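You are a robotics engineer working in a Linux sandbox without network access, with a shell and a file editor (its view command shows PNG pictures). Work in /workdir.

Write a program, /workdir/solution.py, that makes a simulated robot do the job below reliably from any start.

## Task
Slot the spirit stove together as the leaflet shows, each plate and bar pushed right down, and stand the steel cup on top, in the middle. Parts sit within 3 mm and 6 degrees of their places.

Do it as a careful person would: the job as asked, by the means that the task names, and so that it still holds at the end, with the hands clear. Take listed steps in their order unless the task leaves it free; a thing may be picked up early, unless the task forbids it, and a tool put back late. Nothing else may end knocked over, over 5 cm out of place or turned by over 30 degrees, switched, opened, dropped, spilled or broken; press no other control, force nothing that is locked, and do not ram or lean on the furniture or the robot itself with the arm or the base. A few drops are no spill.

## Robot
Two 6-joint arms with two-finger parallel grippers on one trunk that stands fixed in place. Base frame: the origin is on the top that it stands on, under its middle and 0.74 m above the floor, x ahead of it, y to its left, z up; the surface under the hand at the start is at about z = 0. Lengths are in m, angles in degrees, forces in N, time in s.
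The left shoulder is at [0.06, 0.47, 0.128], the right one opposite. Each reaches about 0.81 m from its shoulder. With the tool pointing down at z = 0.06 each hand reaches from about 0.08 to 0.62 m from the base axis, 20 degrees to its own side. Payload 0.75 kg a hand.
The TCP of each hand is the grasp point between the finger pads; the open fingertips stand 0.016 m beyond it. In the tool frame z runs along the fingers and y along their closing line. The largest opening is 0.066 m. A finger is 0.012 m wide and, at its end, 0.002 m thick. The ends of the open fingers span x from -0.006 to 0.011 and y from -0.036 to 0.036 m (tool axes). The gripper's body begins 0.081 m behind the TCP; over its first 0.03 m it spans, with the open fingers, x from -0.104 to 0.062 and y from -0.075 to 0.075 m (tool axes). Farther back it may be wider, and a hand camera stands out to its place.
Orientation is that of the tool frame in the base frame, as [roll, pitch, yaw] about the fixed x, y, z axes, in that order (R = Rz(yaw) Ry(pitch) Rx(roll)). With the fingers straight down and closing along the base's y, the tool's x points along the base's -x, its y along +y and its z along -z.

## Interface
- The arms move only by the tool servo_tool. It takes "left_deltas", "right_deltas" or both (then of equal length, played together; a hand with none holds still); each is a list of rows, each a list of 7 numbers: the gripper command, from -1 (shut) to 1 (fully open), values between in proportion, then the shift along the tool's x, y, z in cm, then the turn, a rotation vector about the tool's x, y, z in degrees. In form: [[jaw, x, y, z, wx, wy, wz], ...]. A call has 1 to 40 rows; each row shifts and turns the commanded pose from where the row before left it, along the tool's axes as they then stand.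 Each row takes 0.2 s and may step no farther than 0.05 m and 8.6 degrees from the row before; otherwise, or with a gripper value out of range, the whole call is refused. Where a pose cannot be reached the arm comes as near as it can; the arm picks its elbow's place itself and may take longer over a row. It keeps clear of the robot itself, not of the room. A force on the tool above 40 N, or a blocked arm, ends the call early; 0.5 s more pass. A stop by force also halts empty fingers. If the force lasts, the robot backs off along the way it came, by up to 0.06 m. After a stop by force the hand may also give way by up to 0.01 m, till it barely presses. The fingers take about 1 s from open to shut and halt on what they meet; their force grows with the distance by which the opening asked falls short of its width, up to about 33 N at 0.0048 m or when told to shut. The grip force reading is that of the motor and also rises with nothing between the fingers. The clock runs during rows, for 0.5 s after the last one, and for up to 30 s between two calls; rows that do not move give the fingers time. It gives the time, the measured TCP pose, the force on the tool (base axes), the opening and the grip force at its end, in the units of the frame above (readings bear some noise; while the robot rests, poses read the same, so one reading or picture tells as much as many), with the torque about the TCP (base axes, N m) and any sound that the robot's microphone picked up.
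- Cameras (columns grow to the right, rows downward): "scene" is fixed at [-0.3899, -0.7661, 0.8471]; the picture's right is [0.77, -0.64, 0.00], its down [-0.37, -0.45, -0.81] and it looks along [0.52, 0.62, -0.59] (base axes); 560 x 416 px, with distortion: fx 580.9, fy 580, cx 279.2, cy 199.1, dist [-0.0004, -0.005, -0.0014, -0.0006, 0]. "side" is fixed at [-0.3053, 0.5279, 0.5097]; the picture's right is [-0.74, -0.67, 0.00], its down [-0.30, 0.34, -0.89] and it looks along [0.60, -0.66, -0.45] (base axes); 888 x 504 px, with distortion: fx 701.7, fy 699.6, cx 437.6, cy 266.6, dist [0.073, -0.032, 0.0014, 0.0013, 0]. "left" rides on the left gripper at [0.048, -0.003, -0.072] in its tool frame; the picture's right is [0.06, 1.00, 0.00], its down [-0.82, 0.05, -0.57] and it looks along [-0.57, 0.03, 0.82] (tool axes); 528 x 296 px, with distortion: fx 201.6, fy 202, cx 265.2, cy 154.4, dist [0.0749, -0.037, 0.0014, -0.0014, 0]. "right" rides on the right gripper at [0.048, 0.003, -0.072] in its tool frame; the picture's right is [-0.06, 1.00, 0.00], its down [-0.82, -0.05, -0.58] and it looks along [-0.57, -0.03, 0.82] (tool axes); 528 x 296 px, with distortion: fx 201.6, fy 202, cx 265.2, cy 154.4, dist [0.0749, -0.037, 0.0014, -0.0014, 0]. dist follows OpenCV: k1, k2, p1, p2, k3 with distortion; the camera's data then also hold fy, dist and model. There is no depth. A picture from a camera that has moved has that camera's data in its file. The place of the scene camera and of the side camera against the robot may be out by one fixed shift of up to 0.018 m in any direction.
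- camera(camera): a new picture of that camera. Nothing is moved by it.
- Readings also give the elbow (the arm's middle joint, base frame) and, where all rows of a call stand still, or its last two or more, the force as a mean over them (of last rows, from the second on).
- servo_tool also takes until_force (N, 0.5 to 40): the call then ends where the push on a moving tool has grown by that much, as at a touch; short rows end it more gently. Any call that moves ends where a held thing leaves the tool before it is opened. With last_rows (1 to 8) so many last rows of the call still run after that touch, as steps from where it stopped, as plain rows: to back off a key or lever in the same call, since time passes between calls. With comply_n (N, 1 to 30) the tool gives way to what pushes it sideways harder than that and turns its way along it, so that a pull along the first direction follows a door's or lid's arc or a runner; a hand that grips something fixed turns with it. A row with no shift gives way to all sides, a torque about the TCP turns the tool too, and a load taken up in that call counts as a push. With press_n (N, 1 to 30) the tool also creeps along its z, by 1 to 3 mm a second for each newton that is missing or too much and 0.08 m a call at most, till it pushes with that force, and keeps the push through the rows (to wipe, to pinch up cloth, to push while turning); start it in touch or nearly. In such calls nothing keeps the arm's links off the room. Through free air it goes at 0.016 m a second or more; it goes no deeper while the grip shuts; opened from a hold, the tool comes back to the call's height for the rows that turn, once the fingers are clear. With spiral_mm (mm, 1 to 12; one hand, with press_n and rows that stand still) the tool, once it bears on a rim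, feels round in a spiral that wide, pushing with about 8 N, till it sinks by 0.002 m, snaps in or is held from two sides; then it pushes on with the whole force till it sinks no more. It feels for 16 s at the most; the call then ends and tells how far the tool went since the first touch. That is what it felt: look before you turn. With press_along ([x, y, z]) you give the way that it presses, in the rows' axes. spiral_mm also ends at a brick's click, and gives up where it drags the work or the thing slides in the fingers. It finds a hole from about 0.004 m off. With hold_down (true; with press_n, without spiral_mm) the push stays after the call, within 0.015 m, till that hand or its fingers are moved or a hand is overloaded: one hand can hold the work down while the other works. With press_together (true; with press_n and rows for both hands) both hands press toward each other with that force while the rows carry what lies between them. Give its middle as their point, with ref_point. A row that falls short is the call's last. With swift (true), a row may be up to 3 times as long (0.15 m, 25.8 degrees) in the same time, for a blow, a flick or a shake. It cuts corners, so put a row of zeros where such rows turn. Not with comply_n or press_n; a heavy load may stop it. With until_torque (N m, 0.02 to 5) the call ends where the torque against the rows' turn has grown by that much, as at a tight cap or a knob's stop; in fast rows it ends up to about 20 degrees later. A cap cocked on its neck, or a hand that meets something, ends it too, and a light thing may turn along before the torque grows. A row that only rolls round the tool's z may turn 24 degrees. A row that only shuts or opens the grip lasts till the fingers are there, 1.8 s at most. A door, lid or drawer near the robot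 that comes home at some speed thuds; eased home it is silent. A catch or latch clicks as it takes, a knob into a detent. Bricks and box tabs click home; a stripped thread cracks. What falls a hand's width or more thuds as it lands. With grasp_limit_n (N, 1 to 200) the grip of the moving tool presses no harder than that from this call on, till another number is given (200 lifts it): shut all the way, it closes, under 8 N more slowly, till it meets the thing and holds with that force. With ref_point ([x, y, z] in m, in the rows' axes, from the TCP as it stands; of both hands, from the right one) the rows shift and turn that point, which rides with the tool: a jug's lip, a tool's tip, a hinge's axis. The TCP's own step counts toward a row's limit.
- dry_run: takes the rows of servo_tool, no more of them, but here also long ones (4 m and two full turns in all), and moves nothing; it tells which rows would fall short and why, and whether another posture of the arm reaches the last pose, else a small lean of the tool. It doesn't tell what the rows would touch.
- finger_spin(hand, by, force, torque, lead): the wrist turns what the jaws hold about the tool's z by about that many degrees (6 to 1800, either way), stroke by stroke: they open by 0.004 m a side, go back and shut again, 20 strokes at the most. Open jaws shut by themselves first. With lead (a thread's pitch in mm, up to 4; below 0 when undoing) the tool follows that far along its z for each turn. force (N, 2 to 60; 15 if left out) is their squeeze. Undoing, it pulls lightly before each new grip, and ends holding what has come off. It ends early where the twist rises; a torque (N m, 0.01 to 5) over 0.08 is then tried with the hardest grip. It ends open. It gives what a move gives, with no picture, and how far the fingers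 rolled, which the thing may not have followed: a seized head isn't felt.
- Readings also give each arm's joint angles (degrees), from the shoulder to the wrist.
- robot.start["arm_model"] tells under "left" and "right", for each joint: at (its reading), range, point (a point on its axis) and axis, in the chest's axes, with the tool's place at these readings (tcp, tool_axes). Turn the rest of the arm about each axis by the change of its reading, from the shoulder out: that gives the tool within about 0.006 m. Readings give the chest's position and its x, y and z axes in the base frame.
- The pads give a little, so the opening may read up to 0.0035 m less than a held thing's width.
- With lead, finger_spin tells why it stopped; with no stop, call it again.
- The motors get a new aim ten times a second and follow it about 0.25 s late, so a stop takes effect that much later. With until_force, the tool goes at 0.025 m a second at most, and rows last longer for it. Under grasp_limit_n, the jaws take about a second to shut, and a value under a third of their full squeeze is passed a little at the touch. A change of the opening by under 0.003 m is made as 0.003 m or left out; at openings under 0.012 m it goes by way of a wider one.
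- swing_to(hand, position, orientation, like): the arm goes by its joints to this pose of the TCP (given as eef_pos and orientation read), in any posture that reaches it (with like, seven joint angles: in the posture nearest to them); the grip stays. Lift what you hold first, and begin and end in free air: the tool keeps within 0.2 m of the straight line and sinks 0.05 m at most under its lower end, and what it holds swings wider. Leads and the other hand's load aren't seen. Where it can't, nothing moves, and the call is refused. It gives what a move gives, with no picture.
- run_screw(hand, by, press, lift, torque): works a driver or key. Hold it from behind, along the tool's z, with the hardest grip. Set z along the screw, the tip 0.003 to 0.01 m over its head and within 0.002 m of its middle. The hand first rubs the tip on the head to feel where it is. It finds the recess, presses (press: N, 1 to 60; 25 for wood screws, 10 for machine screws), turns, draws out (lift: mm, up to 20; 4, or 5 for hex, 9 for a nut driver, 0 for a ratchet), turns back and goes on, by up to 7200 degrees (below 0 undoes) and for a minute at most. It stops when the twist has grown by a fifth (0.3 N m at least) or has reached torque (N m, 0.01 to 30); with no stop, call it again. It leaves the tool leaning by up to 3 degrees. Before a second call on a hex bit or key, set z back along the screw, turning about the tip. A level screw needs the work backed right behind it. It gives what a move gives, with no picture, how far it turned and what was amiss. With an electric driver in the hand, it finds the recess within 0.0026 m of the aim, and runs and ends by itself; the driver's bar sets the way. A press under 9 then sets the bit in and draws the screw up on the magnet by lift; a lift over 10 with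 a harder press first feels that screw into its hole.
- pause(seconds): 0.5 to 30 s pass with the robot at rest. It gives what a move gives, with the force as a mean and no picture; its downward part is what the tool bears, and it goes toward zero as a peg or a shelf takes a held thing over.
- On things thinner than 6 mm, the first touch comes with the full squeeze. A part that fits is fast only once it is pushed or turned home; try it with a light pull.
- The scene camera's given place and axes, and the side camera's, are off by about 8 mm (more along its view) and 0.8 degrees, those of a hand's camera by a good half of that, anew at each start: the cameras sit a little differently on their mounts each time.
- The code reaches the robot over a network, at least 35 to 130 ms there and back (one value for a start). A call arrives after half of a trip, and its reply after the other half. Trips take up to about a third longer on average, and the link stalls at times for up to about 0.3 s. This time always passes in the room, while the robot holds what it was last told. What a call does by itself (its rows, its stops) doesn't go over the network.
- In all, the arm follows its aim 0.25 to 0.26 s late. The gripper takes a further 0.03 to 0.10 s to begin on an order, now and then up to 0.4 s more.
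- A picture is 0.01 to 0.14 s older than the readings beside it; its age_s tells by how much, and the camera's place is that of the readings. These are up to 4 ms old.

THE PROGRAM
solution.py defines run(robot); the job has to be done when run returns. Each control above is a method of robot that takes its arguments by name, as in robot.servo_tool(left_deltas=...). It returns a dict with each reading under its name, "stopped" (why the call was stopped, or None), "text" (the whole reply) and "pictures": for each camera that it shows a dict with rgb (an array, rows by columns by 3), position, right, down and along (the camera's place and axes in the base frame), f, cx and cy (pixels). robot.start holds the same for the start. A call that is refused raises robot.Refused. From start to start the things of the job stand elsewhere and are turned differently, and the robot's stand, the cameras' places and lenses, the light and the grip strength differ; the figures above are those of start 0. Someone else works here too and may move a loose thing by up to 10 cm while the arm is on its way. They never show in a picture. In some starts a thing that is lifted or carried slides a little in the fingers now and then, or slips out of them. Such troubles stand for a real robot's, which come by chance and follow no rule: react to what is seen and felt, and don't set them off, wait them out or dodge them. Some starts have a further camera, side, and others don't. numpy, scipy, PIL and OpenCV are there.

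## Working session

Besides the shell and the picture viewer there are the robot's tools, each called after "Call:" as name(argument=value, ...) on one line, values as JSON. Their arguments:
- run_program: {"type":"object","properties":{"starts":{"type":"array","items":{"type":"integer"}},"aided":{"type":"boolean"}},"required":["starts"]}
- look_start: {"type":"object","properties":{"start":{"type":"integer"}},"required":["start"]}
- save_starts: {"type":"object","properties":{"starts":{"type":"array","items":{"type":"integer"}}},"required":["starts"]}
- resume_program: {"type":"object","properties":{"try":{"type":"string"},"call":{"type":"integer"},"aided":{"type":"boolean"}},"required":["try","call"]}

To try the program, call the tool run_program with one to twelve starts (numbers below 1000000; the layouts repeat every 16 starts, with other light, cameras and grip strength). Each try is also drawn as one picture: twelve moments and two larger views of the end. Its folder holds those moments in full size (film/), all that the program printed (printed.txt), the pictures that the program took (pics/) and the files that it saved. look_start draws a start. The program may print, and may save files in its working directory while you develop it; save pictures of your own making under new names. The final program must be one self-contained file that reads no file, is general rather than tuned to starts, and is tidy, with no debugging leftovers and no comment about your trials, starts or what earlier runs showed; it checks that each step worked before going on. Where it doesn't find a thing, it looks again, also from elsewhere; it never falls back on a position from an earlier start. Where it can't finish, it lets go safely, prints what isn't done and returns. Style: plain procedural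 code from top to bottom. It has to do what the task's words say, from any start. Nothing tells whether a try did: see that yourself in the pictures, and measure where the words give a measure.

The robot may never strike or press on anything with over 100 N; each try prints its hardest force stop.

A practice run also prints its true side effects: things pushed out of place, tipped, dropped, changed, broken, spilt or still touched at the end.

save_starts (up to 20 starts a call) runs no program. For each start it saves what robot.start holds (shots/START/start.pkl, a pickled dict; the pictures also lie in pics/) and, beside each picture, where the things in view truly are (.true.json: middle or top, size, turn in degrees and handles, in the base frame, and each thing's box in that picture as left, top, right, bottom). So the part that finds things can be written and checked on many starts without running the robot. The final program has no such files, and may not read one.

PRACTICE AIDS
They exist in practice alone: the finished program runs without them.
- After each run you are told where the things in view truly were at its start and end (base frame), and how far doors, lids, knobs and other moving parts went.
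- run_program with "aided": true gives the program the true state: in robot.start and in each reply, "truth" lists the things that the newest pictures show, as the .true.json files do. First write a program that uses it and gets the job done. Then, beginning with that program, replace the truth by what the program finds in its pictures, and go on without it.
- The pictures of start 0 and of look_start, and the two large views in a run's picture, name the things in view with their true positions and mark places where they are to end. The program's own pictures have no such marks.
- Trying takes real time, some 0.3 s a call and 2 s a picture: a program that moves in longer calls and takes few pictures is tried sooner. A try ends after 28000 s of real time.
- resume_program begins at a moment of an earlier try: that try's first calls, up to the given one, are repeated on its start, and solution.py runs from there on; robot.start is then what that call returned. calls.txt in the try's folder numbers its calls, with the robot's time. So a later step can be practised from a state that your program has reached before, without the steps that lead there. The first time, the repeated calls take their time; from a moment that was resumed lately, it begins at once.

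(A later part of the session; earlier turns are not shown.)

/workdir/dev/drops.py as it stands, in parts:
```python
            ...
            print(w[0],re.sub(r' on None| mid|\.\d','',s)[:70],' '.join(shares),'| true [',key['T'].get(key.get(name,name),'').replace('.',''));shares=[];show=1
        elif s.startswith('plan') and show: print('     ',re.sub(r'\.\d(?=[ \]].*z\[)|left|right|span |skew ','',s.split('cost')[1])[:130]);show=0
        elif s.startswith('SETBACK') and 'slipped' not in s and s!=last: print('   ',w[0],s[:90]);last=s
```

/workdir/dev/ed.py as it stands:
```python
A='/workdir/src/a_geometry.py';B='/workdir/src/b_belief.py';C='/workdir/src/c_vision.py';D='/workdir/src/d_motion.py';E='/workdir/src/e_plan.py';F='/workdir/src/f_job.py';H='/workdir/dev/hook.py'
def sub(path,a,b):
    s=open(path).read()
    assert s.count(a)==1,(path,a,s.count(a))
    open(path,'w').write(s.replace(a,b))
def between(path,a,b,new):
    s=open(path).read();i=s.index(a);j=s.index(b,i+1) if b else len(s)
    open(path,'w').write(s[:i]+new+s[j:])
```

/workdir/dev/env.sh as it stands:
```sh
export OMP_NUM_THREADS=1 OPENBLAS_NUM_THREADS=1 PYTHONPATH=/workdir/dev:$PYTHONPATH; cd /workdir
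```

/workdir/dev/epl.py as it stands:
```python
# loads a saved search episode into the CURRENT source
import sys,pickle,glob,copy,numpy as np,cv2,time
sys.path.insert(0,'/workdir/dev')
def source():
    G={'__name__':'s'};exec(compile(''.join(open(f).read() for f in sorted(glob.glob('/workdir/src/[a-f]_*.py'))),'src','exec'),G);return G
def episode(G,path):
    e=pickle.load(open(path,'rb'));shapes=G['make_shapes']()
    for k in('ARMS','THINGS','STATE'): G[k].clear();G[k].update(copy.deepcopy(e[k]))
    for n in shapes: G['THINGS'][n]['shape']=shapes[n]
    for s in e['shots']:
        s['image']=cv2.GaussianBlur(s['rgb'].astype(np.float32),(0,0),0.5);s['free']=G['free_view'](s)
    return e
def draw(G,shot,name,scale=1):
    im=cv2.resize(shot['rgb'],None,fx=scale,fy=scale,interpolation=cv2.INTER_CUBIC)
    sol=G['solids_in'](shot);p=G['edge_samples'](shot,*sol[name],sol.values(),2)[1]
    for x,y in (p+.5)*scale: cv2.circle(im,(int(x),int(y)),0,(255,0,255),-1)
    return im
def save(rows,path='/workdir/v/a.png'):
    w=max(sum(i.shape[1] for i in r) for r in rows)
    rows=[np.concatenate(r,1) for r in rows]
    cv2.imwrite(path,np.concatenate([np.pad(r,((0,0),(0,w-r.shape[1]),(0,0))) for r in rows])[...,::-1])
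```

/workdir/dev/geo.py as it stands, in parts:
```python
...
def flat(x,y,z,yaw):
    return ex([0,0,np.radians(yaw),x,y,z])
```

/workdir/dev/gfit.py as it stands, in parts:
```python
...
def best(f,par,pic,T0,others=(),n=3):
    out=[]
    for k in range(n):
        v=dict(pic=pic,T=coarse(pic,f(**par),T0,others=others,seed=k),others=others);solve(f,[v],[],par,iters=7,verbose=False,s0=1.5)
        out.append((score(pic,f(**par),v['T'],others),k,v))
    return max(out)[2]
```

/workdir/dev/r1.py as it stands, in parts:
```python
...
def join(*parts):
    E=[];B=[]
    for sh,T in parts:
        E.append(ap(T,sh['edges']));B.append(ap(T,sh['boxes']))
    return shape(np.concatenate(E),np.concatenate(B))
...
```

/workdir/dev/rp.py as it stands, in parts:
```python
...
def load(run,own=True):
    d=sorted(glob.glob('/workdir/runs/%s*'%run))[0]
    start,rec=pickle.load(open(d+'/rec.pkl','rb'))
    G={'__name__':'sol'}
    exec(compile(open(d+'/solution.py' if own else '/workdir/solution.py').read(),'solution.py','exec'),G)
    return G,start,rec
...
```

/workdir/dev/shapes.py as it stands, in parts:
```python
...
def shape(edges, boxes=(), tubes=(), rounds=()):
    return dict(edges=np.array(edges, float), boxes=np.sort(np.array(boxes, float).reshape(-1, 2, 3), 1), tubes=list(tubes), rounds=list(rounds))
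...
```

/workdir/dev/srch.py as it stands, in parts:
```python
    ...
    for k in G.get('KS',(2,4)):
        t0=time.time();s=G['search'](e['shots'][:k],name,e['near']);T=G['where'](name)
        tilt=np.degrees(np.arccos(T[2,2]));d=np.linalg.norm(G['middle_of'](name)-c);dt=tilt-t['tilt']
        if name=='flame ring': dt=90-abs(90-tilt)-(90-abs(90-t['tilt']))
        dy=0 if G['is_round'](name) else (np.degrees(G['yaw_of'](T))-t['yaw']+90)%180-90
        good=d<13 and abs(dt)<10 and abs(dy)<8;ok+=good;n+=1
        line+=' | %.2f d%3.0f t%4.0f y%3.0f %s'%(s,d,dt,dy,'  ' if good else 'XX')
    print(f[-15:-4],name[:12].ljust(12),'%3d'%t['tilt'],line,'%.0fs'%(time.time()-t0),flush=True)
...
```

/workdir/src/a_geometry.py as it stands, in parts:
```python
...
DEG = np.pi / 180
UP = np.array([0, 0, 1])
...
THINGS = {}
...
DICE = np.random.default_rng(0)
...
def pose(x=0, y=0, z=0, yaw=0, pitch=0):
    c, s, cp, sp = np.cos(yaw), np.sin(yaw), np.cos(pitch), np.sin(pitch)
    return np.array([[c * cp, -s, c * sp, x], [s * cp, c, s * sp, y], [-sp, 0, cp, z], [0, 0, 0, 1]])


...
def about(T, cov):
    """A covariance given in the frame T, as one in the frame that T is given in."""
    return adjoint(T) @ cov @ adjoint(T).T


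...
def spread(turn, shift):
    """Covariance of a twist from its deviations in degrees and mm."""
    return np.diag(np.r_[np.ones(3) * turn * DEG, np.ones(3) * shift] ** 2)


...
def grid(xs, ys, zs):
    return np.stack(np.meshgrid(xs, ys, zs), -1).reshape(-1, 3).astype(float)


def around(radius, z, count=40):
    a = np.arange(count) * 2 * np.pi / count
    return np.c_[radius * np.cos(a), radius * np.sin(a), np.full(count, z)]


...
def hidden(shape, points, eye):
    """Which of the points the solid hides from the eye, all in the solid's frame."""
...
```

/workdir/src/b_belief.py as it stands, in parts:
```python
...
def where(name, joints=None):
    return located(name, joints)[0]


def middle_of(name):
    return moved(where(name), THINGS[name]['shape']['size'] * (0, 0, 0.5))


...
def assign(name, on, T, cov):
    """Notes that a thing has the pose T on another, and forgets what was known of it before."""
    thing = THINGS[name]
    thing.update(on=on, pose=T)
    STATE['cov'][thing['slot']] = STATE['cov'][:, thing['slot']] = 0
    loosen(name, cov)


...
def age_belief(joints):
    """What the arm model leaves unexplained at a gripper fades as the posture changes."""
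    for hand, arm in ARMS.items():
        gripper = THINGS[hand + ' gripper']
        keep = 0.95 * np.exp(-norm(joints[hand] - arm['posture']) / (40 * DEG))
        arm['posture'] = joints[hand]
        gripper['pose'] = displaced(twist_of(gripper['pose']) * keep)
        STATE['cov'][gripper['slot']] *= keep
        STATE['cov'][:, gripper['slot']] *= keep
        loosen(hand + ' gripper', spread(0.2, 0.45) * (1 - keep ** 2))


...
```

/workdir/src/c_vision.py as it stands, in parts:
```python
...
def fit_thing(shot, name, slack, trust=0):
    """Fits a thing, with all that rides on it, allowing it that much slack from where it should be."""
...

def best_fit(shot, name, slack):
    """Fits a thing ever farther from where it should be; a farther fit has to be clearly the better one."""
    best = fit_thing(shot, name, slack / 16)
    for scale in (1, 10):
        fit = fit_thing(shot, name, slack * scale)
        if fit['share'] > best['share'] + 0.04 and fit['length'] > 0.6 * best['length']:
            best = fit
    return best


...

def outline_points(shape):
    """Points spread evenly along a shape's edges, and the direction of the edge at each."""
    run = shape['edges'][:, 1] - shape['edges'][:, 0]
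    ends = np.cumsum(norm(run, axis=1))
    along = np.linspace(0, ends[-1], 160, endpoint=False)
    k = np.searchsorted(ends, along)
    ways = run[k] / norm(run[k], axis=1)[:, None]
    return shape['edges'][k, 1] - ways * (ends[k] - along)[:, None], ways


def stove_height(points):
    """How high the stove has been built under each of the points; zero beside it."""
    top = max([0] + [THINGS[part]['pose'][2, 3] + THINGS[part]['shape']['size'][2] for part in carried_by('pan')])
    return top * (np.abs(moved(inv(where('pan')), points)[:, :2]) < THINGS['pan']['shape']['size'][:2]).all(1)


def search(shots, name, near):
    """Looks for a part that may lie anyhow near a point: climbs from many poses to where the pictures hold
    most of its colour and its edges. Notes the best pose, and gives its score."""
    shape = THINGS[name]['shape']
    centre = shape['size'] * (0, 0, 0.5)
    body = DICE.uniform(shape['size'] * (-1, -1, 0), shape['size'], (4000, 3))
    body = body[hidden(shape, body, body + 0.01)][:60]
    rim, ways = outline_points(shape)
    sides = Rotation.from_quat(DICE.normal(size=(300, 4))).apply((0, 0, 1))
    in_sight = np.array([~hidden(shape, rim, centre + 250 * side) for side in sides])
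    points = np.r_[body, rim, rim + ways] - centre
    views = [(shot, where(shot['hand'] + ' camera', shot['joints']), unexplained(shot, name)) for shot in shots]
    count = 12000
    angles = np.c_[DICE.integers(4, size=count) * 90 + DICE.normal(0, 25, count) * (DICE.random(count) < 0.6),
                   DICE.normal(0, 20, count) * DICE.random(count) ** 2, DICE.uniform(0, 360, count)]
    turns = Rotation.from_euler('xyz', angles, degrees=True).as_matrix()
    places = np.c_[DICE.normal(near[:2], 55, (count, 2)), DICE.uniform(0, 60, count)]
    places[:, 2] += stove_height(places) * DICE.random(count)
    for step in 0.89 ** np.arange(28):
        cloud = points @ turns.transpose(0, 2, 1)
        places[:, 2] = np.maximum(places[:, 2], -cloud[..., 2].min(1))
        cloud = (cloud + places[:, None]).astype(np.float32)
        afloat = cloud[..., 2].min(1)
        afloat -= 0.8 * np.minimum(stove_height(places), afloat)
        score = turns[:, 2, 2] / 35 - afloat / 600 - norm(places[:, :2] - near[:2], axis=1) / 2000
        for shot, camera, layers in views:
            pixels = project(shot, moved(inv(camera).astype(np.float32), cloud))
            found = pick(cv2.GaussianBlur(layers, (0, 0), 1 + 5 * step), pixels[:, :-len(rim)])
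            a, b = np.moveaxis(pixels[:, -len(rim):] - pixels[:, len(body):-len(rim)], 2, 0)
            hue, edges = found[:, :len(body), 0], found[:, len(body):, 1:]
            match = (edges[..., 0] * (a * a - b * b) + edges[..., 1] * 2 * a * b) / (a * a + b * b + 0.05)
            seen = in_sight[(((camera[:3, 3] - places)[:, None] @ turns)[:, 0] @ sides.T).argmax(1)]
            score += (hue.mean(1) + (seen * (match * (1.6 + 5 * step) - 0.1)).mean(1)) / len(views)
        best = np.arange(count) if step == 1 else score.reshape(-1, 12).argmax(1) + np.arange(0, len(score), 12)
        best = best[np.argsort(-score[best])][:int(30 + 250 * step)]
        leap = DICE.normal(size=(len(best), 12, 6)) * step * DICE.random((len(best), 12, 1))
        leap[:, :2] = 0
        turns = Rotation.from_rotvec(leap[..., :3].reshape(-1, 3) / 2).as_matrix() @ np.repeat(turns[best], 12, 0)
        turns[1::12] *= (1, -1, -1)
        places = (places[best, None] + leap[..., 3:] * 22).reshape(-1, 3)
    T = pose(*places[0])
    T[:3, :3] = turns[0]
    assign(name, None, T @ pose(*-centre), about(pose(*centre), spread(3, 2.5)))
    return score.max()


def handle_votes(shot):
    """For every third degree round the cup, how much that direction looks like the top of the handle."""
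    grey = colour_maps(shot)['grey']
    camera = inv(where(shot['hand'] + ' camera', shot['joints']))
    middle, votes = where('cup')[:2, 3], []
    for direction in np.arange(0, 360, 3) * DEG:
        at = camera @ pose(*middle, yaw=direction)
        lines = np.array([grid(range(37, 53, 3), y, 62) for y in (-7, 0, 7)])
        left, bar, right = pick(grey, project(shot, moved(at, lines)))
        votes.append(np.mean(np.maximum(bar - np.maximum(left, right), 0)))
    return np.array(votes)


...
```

View /tmp/a.png

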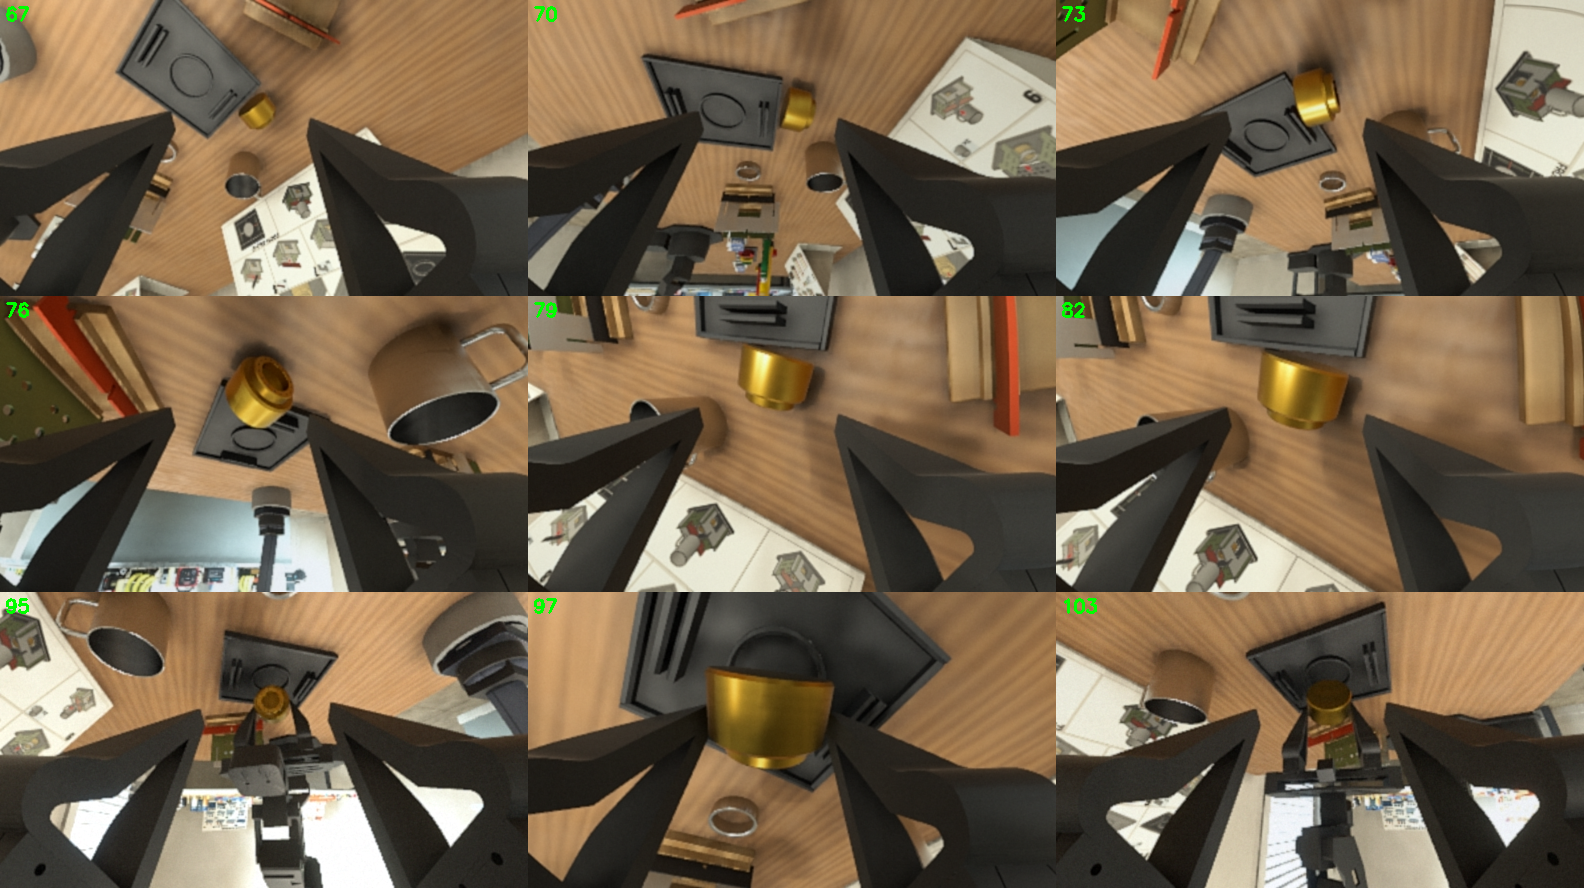

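```bash
cd /workdir; . dev/env.sh; python3 dev/mkeps.py 028_start41 028_start47 & python3 dev/mkeps.py 028_start43 028_start44; wait; cat dev/drop.py; for s in 43 44 47; do grep -h "search \|FOUND\|LOST\|STOPPED" runs/028_start$s/log.txt | cut -c1-150; grep -B4 FOUND runs/028_start$s/log.txt | cut -c1-70; done
```

```text
028_start41 68 burner 4 None
028_start43 119 flame ring 4 None
028_start47 69 burner 4 None
028_start44 119 flame ring 4 None

# ---------------- deliberate drops
_play=play_rows
def play_rows(hand,rows,**o):
    k=_CUR.get('drop')
    if k is None or not load_of(hand) or ARMS[hand]['opening']!=0: return _play(hand,rows,**o)
    if k>=len(rows): _CUR['drop']=k-len(rows);return _play(hand,rows,**o)
    _CUR['drop']=None;wide=min(ARMS[hand]['width']+11,66)/33-1;rows=list(rows[:k+3]);rows+=[np.zeros(6)]*(k+3-len(rows))
    _say('DROP',load_of(hand)[0],'row',k)
    note(STATE['robot'].servo_tool(**{hand+'_deltas':[[-1 if i<k else wide]+[float(v) for v in r] for i,r in enumerate(rows)]}))
    ARMS[hand].update(way=np.zeros(6),lag=np.zeros(3));_play(hand,[np.zeros(6)])
_take=take
def take(hand,name,grip):
    if 'rng' not in _CUR: _CUR['rng']=np.random.default_rng(int(STATE['robot'].start['pictures']['left']['rgb'].sum()))
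    if name not in _CUR:
        _CUR[name]=1
        if _CUR['rng'].random()<0.6: _CUR['drop']=int(_CUR['rng'].integers(9,16) if is_round(name) else _CUR['rng'].integers(5,15))
    _take(hand,name,grip)
114  188.6 STOPPED stopped in row 5 (right hand): the held thing left the tool; the commanded pose is now the measured one
122  199.4 search 2 share 0.93 flame ring on None mid [484.1 -27.9   9.5] tilt 3 yaw 21
125  208.0 search 3 share 0.91 flame ring on None mid [484.1 -27.8   9. ] tilt 2 yaw -131
128  215.9 search 4 share 0.85 flame ring on None mid [484.3 -27.4   8.4] tilt 1 yaw 28
128  215.9 FOUND flame ring on None mid [484.1 -27.7   7.7] tilt 0 yaw 0
128  215.9     fit right/flame ring share 0.62 len 456 tw [-0.  -0.1 -
128  215.9     fit right/flame ring share 0.67 len 403 tw [ 0.1  0.1 -
128  215.9     fit right/flame ring share 0.87 len 327 tw [ 0.1 -0.  -
128  215.9     fit right/flame ring share 0.80 len 271 tw [ 0.  -0.   
128  215.9 FOUND flame ring on None mid [484.1 -27.7   7.7] tilt 0 yaw
114  190.6 STOPPED stopped in row 5 (left hand): the held thing left the tool; the commanded pose is now the measured one
122  202.3 search 2 share 1.04 flame ring on None mid [429.3 173.5  12.9] tilt 11 yaw 145
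125  209.7 search 3 share 0.98 flame ring on None mid [429.4 173.1   9.7] tilt 4 yaw -122
128  218.3 search 4 share 0.92 flame ring on None mid [429.2 174.    8.6] tilt 1 yaw -3
128  218.3 FOUND flame ring on None mid [429.5 173.8   7.8] tilt 0 yaw -0
128  218.3     fit left/flame ring share 0.63 len 462 tw [-0.  -0.  -0
128  218.3     fit left/flame ring share 0.64 len 395 tw [-0.   0.1 -0
128  218.3     fit left/flame ring share 0.72 len 325 tw [-0.  -0.1  0
128  218.3     fit left/flame ring share 0.72 len 283 tw [0.  0.  0.  
128  218.3 FOUND flame ring on None mid [429.5 173.8   7.8] tilt 0 yaw
 62  128.9 STOPPED stopped in row 1 (left hand): the held thing left the tool; the commanded pose is now the measured one
 72  142.2 search 2 share 1.22 burner on None mid [461.  376.4  20.5] tilt 3 yaw -171
 75  149.5 search 3 share 1.18 burner on None mid [461.1 376.7  19.8] tilt 2 yaw 55
 78  157.5 search 4 share 1.12 burner on None mid [461.6 376.4  19.1] tilt 0 yaw 27
 78  157.5 FOUND burner on None mid [461.9 376.5  18.7] tilt 0 yaw 0
 78  157.5     fit left/burner share 0.70 len 787 tw [ 0.1  0.  -0.   
 78  157.5     fit left/burner share 0.68 len 712 tw [ 0.  -0.   0.   
 78  157.5     fit left/burner share 0.67 len 602 tw [-0.   0.  -0.  -
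 78  157.5     fit left/burner share 0.62 len 540 tw [-0.   0.  -0.  -
 78  157.5 FOUND burner on None mid [461.9 376.5  18.7] tilt 0 yaw 0
```

```bash
cd /workdir; . dev/env.sh; python3 - <<'E'
import pickle
for k,c,t in (('028_41_068',(.334,.190,.028),90),('028_43_119',(.4841,-.0277,.008),0),('028_44_119',(.4295,.1738,.008),0),('028_47_069',(.4619,.3765,.019),0)):
    p='/workdir/dev/eps/%s.pkl'%k;e=pickle.load(open(p,'rb'));e['truth']=dict(centre=c,tilt=t,yaw=0);pickle.dump(e,open(p,'wb'))
import glob,os
R=[os.path.basename(f)[:-4] for f in sorted(glob.glob('/workdir/dev/eps/*.pkl')) if pickle.load(open(f,'rb'))['name'] in('burner','flame ring','cup')]
R=[r for r in R if r not in('027_116_800',)]
open('/workdir/dev/round.sh','w').write('#!/bin/bash\n. /workdir/dev/env.sh; python3 dev/srch.py %s "$@" > /tmp/s1.txt 2>&1 & python3 dev/srch.py %s "$@" > /tmp/s2.txt 2>&1; wait; cat /tmp/s1.txt /tmp/s2.txt | sort\n'%(' '.join(R[::2]),' '.join(R[1::2])))
print(len(R))
E
chmod +x dev/round.sh; dev/round.sh 'KS=[2,4]' > /tmp/before.txt; cat /tmp/before.txt
```

```text
28
/024_21_067 burner         0  | 1.01 d  4 t   3 y  0    | 1.05 d  4 t   0 y  0    4s
/024_23_086 burner         0  | 1.17 d  3 t   3 y  0    | 1.00 d  2 t   1 y  0    4s
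/028_41_068 burner        90  | 0.81 d  3 t -69 y  0 XX | 0.66 d  5 t -59 y  0 XX 4s
/028_43_119 flame ring     0  | 0.93 d  2 t   2 y  0    | 0.86 d  1 t   1 y  0    4s
/028_44_119 flame ring     0  | 1.04 d  4 t  10 y  0    | 0.94 d  1 t   2 y  0    4s
/028_47_069 burner         0  | 1.23 d  2 t   3 y  0    | 1.13 d  1 t   0 y  0    4s
023_100_071 cup            0  | 0.49 d  3 t   1 y  0    | 0.48 d  4 t   1 y  0    4s
023_102_069 burner         0  | 1.04 d  3 t   4 y  0    | 1.04 d  1 t   2 y  0    4s
023_104_068 burner         0  | 1.18 d  7 t   5 y  0    | 1.19 d  6 t   2 y  0    4s
023_106_069 burner        20  | 1.01 d  6 t  -2 y  0    | 0.94 d  6 t  -2 y  0    4s
023_107_069 burner         0  | 1.11 d  4 t   4 y  0    | 1.11 d  4 t   3 y  0    4s
025_108_120 flame ring     0  | 0.89 d  3 t   5 y  0    | 0.86 d  2 t   0 y  0    4s
025_109_069 burner         0  | 0.96 d  3 t   3 y  0    | 0.94 d  4 t   2 y  0    5s
025_109_605 cup           90  | 0.16 d206 t  42 y  0 XX | 0.05 d286 t   8 y  0 XX 5s
025_110_120 flame ring     0  | 0.99 d 10 t   6 y  0    | 0.90 d 10 t   1 y  0    4s
025_110_149 flame ring    19  | 0.67 d 10 t   8 y  0    | 0.67 d  9 t   4 y  0    4s
025_110_782 cup            0  | 0.56 d  9 t   1 y  0    | 0.55 d  9 t   1 y  0    4s
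025_111_067 burner         0  | 1.14 d  6 t   2 y  0    | 1.15 d  5 t   2 y  0    4s
025_111_096 burner         0  | 1.11 d  4 t   2 y  0    | 1.03 d  5 t   1 y  0    4s
025_111_176 flame ring     0  | 0.90 d  7 t  10 y  0    | 0.86 d  5 t   1 y  0    4s
025_113_069 burner        13  | 0.97 d  6 t  -3 y  0    | 0.91 d  6 t   1 y  0    4s
027_114_069 burner         0  | 0.99 d  3 t   5 y  0    | 1.04 d  2 t   2 y  0    4s
027_114_645 cup           90  | 0.47 d 14 t  27 y  0 XX | 0.41 d  5 t  -1 y  0    4s
027_114_689 cup           90  | 0.54 d 13 t  27 y  0 XX | 0.57 d  5 t  -0 y  0    5s
027_116_069 burner         0  | 1.08 d  2 t   2 y  0    | 0.98 d  2 t   2 y  0    4s
027_116_757 cup           33  | 0.26 d 73 t  -7 y  0 XX | 0.21 d  9 t  -8 y  0    4s
22 of 26
23 of 26
```

```bash
cd /workdir; . dev/env.sh; python3 - <<'E'
import sys; sys.path.insert(0,'dev')
from ed import *
between(C,"def outline_points(shape):","def stove_height",'''def outline_points(shape, eyes):
    """Points spread evenly along a shape's edges and up its round wall, the direction of the outline at each,
    and for each of the eyes which of the points show as an edge."""
    run = shape['edges'][:, 1] - shape['edges'][:, 0]
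    ends = np.cumsum(norm(run, axis=1))
    along = np.linspace(0, ends[-1], 160, endpoint=False)
    k = np.searchsorted(ends, along)
    ways = run[k] / norm(run[k], axis=1)[:, None]
    points = shape['edges'][k, 1] - ways * (ends[k] - along)[:, None]
    shows = np.array([~hidden(shape, points, eye) for eye in eyes])
    for _, radius, foot, top in shape['tubes'][:1]:
        wall = np.concatenate([around(radius, z, 16) for z in np.arange(foot + 3, top, 6)])
        rays = eyes[:, None, :2] - wall[:, :2]
        grazed = np.abs((rays * wall[:, :2]).sum(2)) < 0.2 * radius * norm(rays, axis=2)
        points, ways, shows = np.r_[points, wall], np.r_[ways, 0 * wall + UP], np.c_[shows, grazed]
    return points, ways, shows


''')
sub(C,"""    rim, ways = outline_points(shape)
    sides = Rotation.from_quat(DICE.normal(size=(300, 4))).apply((0, 0, 1))
    in_sight = np.array([~hidden(shape, rim, centre + 250 * side) for side in sides])
""","""    sides = Rotation.from_quat(DICE.normal(size=(300, 4))).apply((0, 0, 1))
    rim, ways, in_sight = outline_points(shape, centre + 250 * sides)
""")
sub(C,"(seen * (match * (1.6 + 5 * step) - 0.1)).mean(1))","(seen * (match * (1.6 + 5 * step) - 0.1)).sum(1) / 160)")
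E
dev/round.sh 'KS=[2,4]'
```

```text
/024_21_067 burner         0  | 1.03 d  4 t   3 y  0    | 1.08 d  4 t   1 y  0    6s
/024_23_086 burner         0  | 1.22 d  2 t   4 y  0    | 1.05 d  2 t   1 y  0    6s
/028_41_068 burner        90  | 0.83 d  2 t -63 y  0 XX | 0.67 d  3 t -59 y  0 XX 6s
/028_43_119 flame ring     0  | 0.96 d  1 t   2 y  0    | 0.89 d  0 t   0 y  0    5s
/028_44_119 flame ring     0  | 1.06 d  4 t   9 y  0    | 0.96 d  0 t   0 y  0    6s
/028_47_069 burner         0  | 1.26 d  2 t   2 y  0    | 1.18 d  1 t   1 y  0    6s
023_100_071 cup            0  | 0.54 d  4 t   0 y  0    | 0.54 d  4 t   0 y  0    8s
023_102_069 burner         0  | 1.06 d  2 t   3 y  0    | 1.09 d  1 t   1 y  0    6s
023_104_068 burner         0  | 1.20 d  7 t   4 y  0    | 1.22 d  6 t   2 y  0    6s
023_106_069 burner        20  | 1.05 d  6 t  -1 y  0    | 0.97 d  7 t  -2 y  0    6s
023_107_069 burner         0  | 1.13 d  4 t   4 y  0    | 1.14 d  4 t   3 y  0    6s
025_108_120 flame ring     0  | 0.91 d  2 t   2 y  0    | 0.89 d  3 t   1 y  0    6s
025_109_069 burner         0  | 0.98 d  5 t   3 y  0    | 0.96 d  4 t   3 y  0    6s
025_109_605 cup           90  | 0.13 d201 t  41 y  0 XX | 0.05 d341 t  68 y  0 XX 8s
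025_110_120 flame ring     0  | 1.01 d 10 t   4 y  0    | 0.92 d 10 t   1 y  0    5s
025_110_149 flame ring    19  | 0.68 d 10 t   6 y  0    | 0.68 d  9 t   4 y  0    5s
025_110_782 cup            0  | 0.59 d  9 t   1 y  0    | 0.60 d  9 t   1 y  0    8s
025_111_067 burner         0  | 1.18 d  6 t   2 y  0    | 1.19 d  6 t   1 y  0    6s
025_111_096 burner         0  | 1.14 d  4 t   2 y  0    | 1.06 d  5 t   1 y  0    6s
025_111_176 flame ring     0  | 0.92 d  6 t   7 y  0    | 0.89 d  5 t   1 y  0    5s
025_113_069 burner        13  | 1.01 d  6 t  -1 y  0    | 0.95 d  6 t  -1 y  0    6s
027_114_069 burner         0  | 1.02 d  2 t   4 y  0    | 1.07 d  2 t   1 y  0    6s
027_114_645 cup           90  | 0.50 d  4 t  -0 y  0    | 0.47 d  5 t  -1 y  0    7s
027_114_689 cup           90  | 0.57 d  6 t  -1 y  0    | 0.64 d  5 t   0 y  0    8s
027_116_069 burner         0  | 1.12 d  2 t   2 y  0    | 1.01 d  2 t   2 y  0    5s
027_116_757 cup           33  | 0.26 d 72 t  -7 y  0 XX | 0.24 d  8 t  -9 y  0    8s
23 of 26
24 of 26
```

```bash
cd /workdir; . dev/env.sh; cat > /tmp/t.py <<'E'
import sys;sys.path.insert(0,'/workdir/dev')
from epl import *
import re
src=''.join(open(f).read() for f in sorted(glob.glob('/workdir/src/[a-f]_*.py')))
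rows=[]
for mod in (0,1):
    s=src
    if mod: s=s.replace("    turns = Rotation.from_euler('xyz', angles","    angles[:,0]=90;angles[:,1]=0\n    turns = Rotation.from_euler('xyz', angles").replace("leap[..., :3].reshape(-1, 3) / 2","leap[..., :3].reshape(-1, 3) / 6")
    G={'__name__':'s'};exec(compile(s,'src','exec'),G)
    e=episode(G,'/workdir/dev/eps/028_41_068.pkl')
    sc=G['search'](e['shots'],'burner',e['near']);T=G['where']('burner');print(sc,T[:3,2],G['middle_of']('burner'))
    print([round(G['best_fit'](sh,'burner',G['SHIFTED']/4)['share'],2) for sh in e['shots']])
    row=[];row2=[]
    for sh in e['shots']:
        c=G['project'](sh,G['moved'](np.linalg.inv(G['where']('left camera',sh['joints'])),np.array([334,190,28.])))
        x,y=(c*4).astype(int);crop=lambda im:np.pad(im,((200,200),(200,200),(0,0)))[y:y+400,x:x+400]
        row.append(crop(draw(G,sh,'burner',4)))
        row2.append(crop(cv2.resize(((G['unexplained'](sh,'burner')*.5+.5).clip(0,1)*255).astype(np.uint8),None,fx=4,fy=4)))
    rows.append(row)
rows.append(row2)
save(rows,'/tmp/a.png')
E
python3 /tmp/t.py
```

```text
0.6530445803671006 [0.31838211 0.63101576 0.70742628] [333.18761669 190.09522401  33.15382998]
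[np.float64(0.39), np.float64(0.37), np.float64(0.35), np.float64(0.36)]
0.6294198878920634 [ 0.98808132 -0.15345037  0.01217704] [336.98309097 186.26758068  28.29348781]
[np.float64(0.74), np.float64(0.71), np.float64(0.68), np.float64(0.72)]
```

View /tmp/a.png

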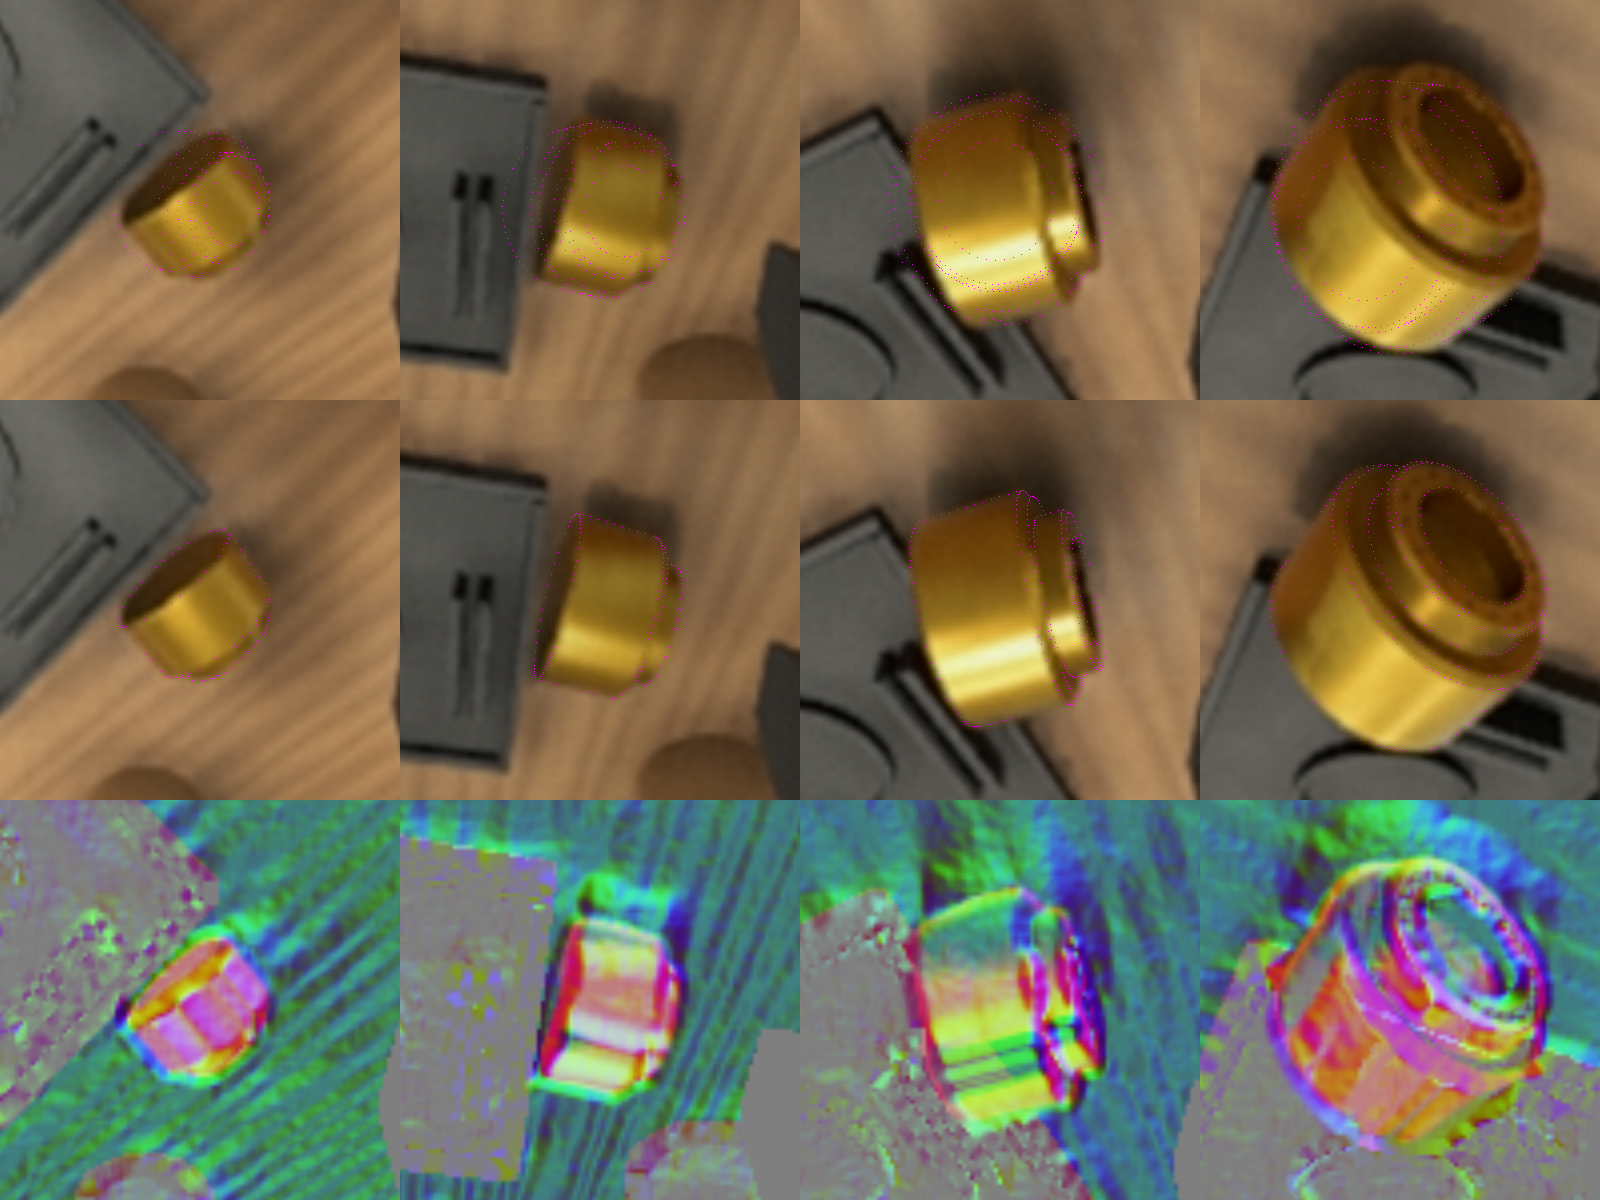

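```bash
cd /workdir; . dev/env.sh; python3 - <<'E'
import sys; sys.path.insert(0,'dev')
from ed import *
sub(C,"def handle_votes(shot):",'''def turn_to_fit(shots, name):
    """A round thing covers much the same patch however it lies. Unless its edges fit the pictures as it is,
    this turns it about its middle to where they fit best."""
    def share(T):
        assign(name, None, T, about(centre, spread(8, 4)))
        return np.mean([fit_thing(shot, name, 0)['share'] for shot in shots])

    found, middle, centre = where(name), middle_of(name), pose(z=THINGS[name]['shape']['size'][2] / 2)
    if share(found) < 0.55:
        turns = grid(range(0, 360, 30), range(0, 181, 30), 0) * DEG
        share(max([found] + [pose(*middle, yaw, tilt) @ inv(centre) for yaw, tilt, _ in turns], key=share))


def handle_votes(shot):''')
s=open('dev/srch.py').read()
s=s.replace("T=G['where'](name)\n","""T=G['where'](name)
        if G.get('TURN') and G['is_round'](name):
            sh=e['shots'][:k][-G['TURN']:];f0=lambda:np.mean([G['fit_thing'](x,name,0)['share'] for x in sh]);a=f0();G['turn_to_fit'](sh,name);line+=' %.2f>%.2f'%(a,f0())
            for x in e['shots'][:k][::-1]: G['measure'](x,name,G['SHIFTED']/4)
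            T=G['where'](name)
""")
open('dev/srch.py','w').write(s)
E
dev/round.sh 'KS=[4]' TURN=3
```

```text
/024_21_067 burner         0  0.68>0.68 | 1.07 d  4 t   0 y  0    7s
/024_23_086 burner         0  0.73>0.73 | 1.03 d  2 t   0 y  0    7s
/028_41_068 burner        90  0.70>0.71 | 0.69 d  4 t  -0 y  0    7s
/028_43_119 flame ring     0  0.78>0.78 | 0.89 d  2 t   1 y  0    5s
/028_44_119 flame ring     0  0.68>0.68 | 0.95 d  1 t   1 y  0    6s
/028_47_069 burner         0  0.70>0.70 | 1.17 d  2 t   0 y  0    7s
023_100_071 cup            0  0.72>0.73 | 0.51 d  4 t   0 y  0    9s
023_102_069 burner         0  0.70>0.70 | 1.11 d  1 t   1 y  0    7s
023_104_068 burner         0  0.70>0.70 | 1.22 d  6 t   1 y  0    8s
023_106_069 burner        20  0.71>0.71 | 0.98 d  7 t  -1 y  0    7s
023_107_069 burner         0  0.65>0.65 | 1.12 d  3 t   1 y  0    7s
025_108_120 flame ring     0  0.77>0.77 | 0.87 d  2 t   1 y  0    6s
025_109_069 burner         0  0.71>0.71 | 0.95 d  4 t   1 y  0    6s
025_109_605 cup           90  0.43>0.55 | 0.05 d320 t -80 y  0 XX 15s
025_110_120 flame ring     0  0.71>0.72 | 0.92 d 10 t   0 y  0    6s
025_110_149 flame ring    19  0.79>0.79 | 0.68 d  9 t  -0 y  0    6s
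025_110_782 cup            0  0.75>0.75 | 0.60 d  9 t   0 y  0    9s
025_111_067 burner         0  0.61>0.61 | 1.16 d  6 t   1 y  0    6s
025_111_096 burner         0  0.58>0.58 | 1.06 d  6 t   1 y  0    7s
025_111_176 flame ring     0  0.64>0.64 | 0.88 d  6 t   1 y  0    6s
025_113_069 burner        13  0.72>0.72 | 0.96 d  5 t  -0 y  0    7s
027_114_069 burner         0  0.65>0.65 | 1.10 d  2 t   1 y  0    7s
027_114_645 cup           90  0.69>0.69 | 0.46 d  4 t   0 y  0    9s
027_114_689 cup           90  0.77>0.77 | 0.64 d  5 t   0 y  0    9s
027_116_069 burner         0  0.63>0.63 | 1.03 d  2 t   1 y  0    7s
027_116_757 cup           33  0.69>0.68 | 0.23 d  6 t  -8 y  0    9s
12 of 13
13 of 13
```

```bash
cd /workdir; . dev/env.sh; python3 dev/srch.py 028_41 028_41 028_41 'KS=[2,3,4]' TURN=3; sed -i "s/if G.get('TURN') and G\['is_round'\](name):/if G.get('TURN'):/; s/a=f0();G\['turn_to_fit'\](sh,name);/a=f0();G['is_round'](name) and G['turn_to_fit'](sh,name);/" dev/srch.py; python3 - <<'E'
import pickle,glob,os
R=[os.path.basename(f)[:-4] for f in sorted(glob.glob('/workdir/dev/eps/*.pkl')) if pickle.load(open(f,'rb'))['name'] not in('burner','flame ring','cup')]
open('/workdir/dev/flat.sh','w').write('#!/bin/bash\n. /workdir/dev/env.sh; python3 dev/srch.py %s "$@" > /tmp/s1.txt 2>&1 & python3 dev/srch.py %s "$@" > /tmp/s2.txt 2>&1; wait; cat /tmp/s1.txt /tmp/s2.txt | sort\n'%(' '.join(R[::2]),' '.join(R[1::2])))
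E
chmod +x dev/flat.sh; dev/flat.sh 'KS=[4]' TURN=3
```

```text
/028_41_068 burner        90  0.39>0.73 | 0.82 d  4 t  -1 y  0    0.36>0.70 | 0.66 d  4 t   0 y  0    0.34>0.70 | 0.66 d  4 t  -0 y  0    16s
/028_41_068 burner        90  0.39>0.72 | 0.81 d  4 t  -1 y  0    0.36>0.71 | 0.71 d  4 t  -0 y  0    0.35>0.70 | 0.67 d  4 t  -0 y  0    17s
/028_41_068 burner        90  0.38>0.73 | 0.82 d  5 t  -1 y  0    0.36>0.71 | 0.67 d  4 t  -0 y  0    0.70>0.70 | 0.68 d  4 t  -0 y  0    7s
9 of 9
/024_21_207 first side p   3  0.63>0.63 | 0.69 d  4 t  -1 y -1    6s
/024_22_185 first side p 107  0.70>0.70 | 0.87 d  2 t  -0 y -1    6s
023_100_145 second side    7  0.50>0.50 | 0.28 d  9 t  -1 y  0    6s
023_101_072 second side    0  0.81>0.81 | 0.25 d  4 t   6 y -1    6s
023_101_102 vent plate    90  0.79>0.79 | 0.59 d  4 t  -0 y  0    6s
023_102_102 second side   90  0.72>0.72 | 0.61 d  3 t  -0 y -0    6s
023_102_132 vent plate    90  0.83>0.83 | 0.70 d  2 t  -0 y -0    6s
023_103_075 vent plate    45  0.74>0.74 | 0.54 d  2 t  -1 y  0    6s
023_103_094 vent plate    45  0.69>0.69 | 0.48 d  2 t  -0 y -0    5s
023_103_124 second side   14  0.68>0.68 | 0.35 d  1 t  -0 y -0    5s
023_104_101 door plate    88  0.49>0.49 | 0.42 d  7 t  -1 y  0    5s
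023_104_120 door plate    88  0.76>0.76 | 0.36 d  6 t  -2 y  0    5s
023_104_156 first side p  83  0.72>0.72 | 0.82 d  5 t   0 y  1    6s
023_104_187 long bar      92  0.71>0.71 | 0.87 d  5 t   2 y  1    5s
023_105_075 door plate     5  0.70>0.70 | 0.29 d  7 t  -2 y -0    5s
023_105_105 first side p   0  0.54>0.54 | 0.53 d  7 t   0 y  0    6s
023_106_100 door plate   123  0.77>0.77 | 0.57 d  5 t  -0 y  1    5s
023_106_132 second side    0  0.72>0.72 | 0.55 d  3 t   6 y  0    6s
023_107_103 second side   23  0.69>0.69 | 0.70 d  2 t  -1 y  0    6s
023_107_133 vent plate   100  0.78>0.78 | 0.80 d  3 t  -1 y -0    6s
025_108_257 second side   11  0.58>0.58 | 0.24 d  5 t   3 y -0    6s
025_108_509 long bar       0  0.84>0.84 | 0.73 d  2 t   1 y -1    6s
025_108_601 short bar     90  0.83>0.83 | 0.88 d  2 t  -0 y -0    5s
025_109_261 second side    0  0.67>0.67 | 0.37 d  1 t   0 y -0    5s
025_110_235 first side p   0  0.72>0.72 | 0.47 d  9 t   0 y -1    6s
025_110_321 second side    3  0.71>0.71 | 0.63 d  5 t   0 y -2    6s
025_110_609 long bar     116  0.83>0.83 | 0.78 d 10 t   0 y -1    6s
025_111_260 first side p 107  0.67>0.67 | 0.78 d  6 t   0 y  0    6s
025_112_175 first side p 131  0.72>0.72 | 0.72 d  4 t   0 y  1    6s
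025_112_287 second side   99  0.72>0.72 | 0.73 d  4 t   1 y  0    6s
025_112_426 vent plate    90  0.77>0.77 | 0.68 d  4 t  -1 y  0    6s
025_112_616 long bar       0  0.70>0.70 | 0.53 d  3 t   1 y  1    5s
025_112_703 short bar      0  0.43>0.43 | 0.32 d  3 t   4 y  0    5s
025_112_722 short bar      0  0.45>0.45 | 0.21 d  4 t   5 y  0    5s
025_112_741 short bar      0  0.41>0.41 | 0.23 d  4 t   2 y  1    5s
025_113_208 first side p 120  0.75>0.75 | 0.73 d  4 t   0 y  0    6s
025_113_336 second side   90  0.76>0.76 | 0.58 d  6 t  -0 y  0    6s
025_113_364 second side   90  0.76>0.76 | 0.78 d  6 t  -0 y  0    6s
025_113_392 second side   90  0.75>0.75 | 0.79 d  6 t  -0 y  0    6s
025_113_639 long bar      90  0.63>0.63 | 0.76 d  4 t   1 y  0    5s
027_114_468 long bar      90  0.77>0.77 | 1.07 d  2 t   0 y -0    5s
027_116_200 first side p   3  0.62>0.62 | 0.51 d  2 t  -0 y -0    6s
027_116_286 second side  107  0.73>0.73 | 0.78 d  1 t  -1 y  0    5s
027_116_467 door plate    69  0.81>0.81 | 0.87 d  1 t  -1 y -1    5s
027_116_592 long bar      90  0.78>0.78 | 0.86 d  1 t   2 y -0    5s
22 of 22
23 of 23
```

```bash
cd /workdir; grep -h SETBACK runs/02[2-8]*/log.txt | sed -E 's/^.*SETBACK //; s/(first|second) side plate|vent plate|door plate/PLATE/; s/(long|short) bar/BAR/; s/left|right/H/; s/[0-9]+ mm/N mm/' | cut -c1-70 | sort | uniq -c | sort -rn | head -40; grep "SETBACK.*not seen \(over\|in the\)" runs/02[2-7]*/log.txt | cut -c1-120
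```

```text
     52 no arm reaches the BAR and its place
     42 the PLATE has slipped from the H hand
     24 no arm reaches the PLATE and its place
     17 the burner has slipped from the H hand
     15 the BAR has slipped from the H hand
     13 the burner is not seen over its place
     13 the BAR is lost
     12 the H arm does not reach
     12 no arm reaches the flame ring and its place
     12 no arm reaches the cup and its place
     12 cannot find the burner
     11 the flame ring has slipped from the H hand
      8 the cup is not where it was
      6 the cup has slipped from the H hand
      5 the PLATE does not go down
      4 the jaws shut to N mm on the PLATE
      4 the H fingers did not get to their place
      4 cannot find the cup
      3 the cup is lost
      3 no room to put the PLATE down
      2 the PLATE is lost
      1 the pan is not where it was
      1 the jaws shut to N mm on the cup
      1 the jaws shut to N mm on the BAR
      1 the flame ring is not where it was
      1 the burner does not go down
      1 the H hand cannot set the PLATE down
      1 the H fingers met something
      1 the H arm stopped in row 7 (left hand): the force on the tool passed i
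      1 the H arm fell short
      1 the BAR is not seen over its place
      1 the BAR does not go down
runs/022_start27/log.txt:524  638.3 SETBACK the short bar is not seen over its place
```

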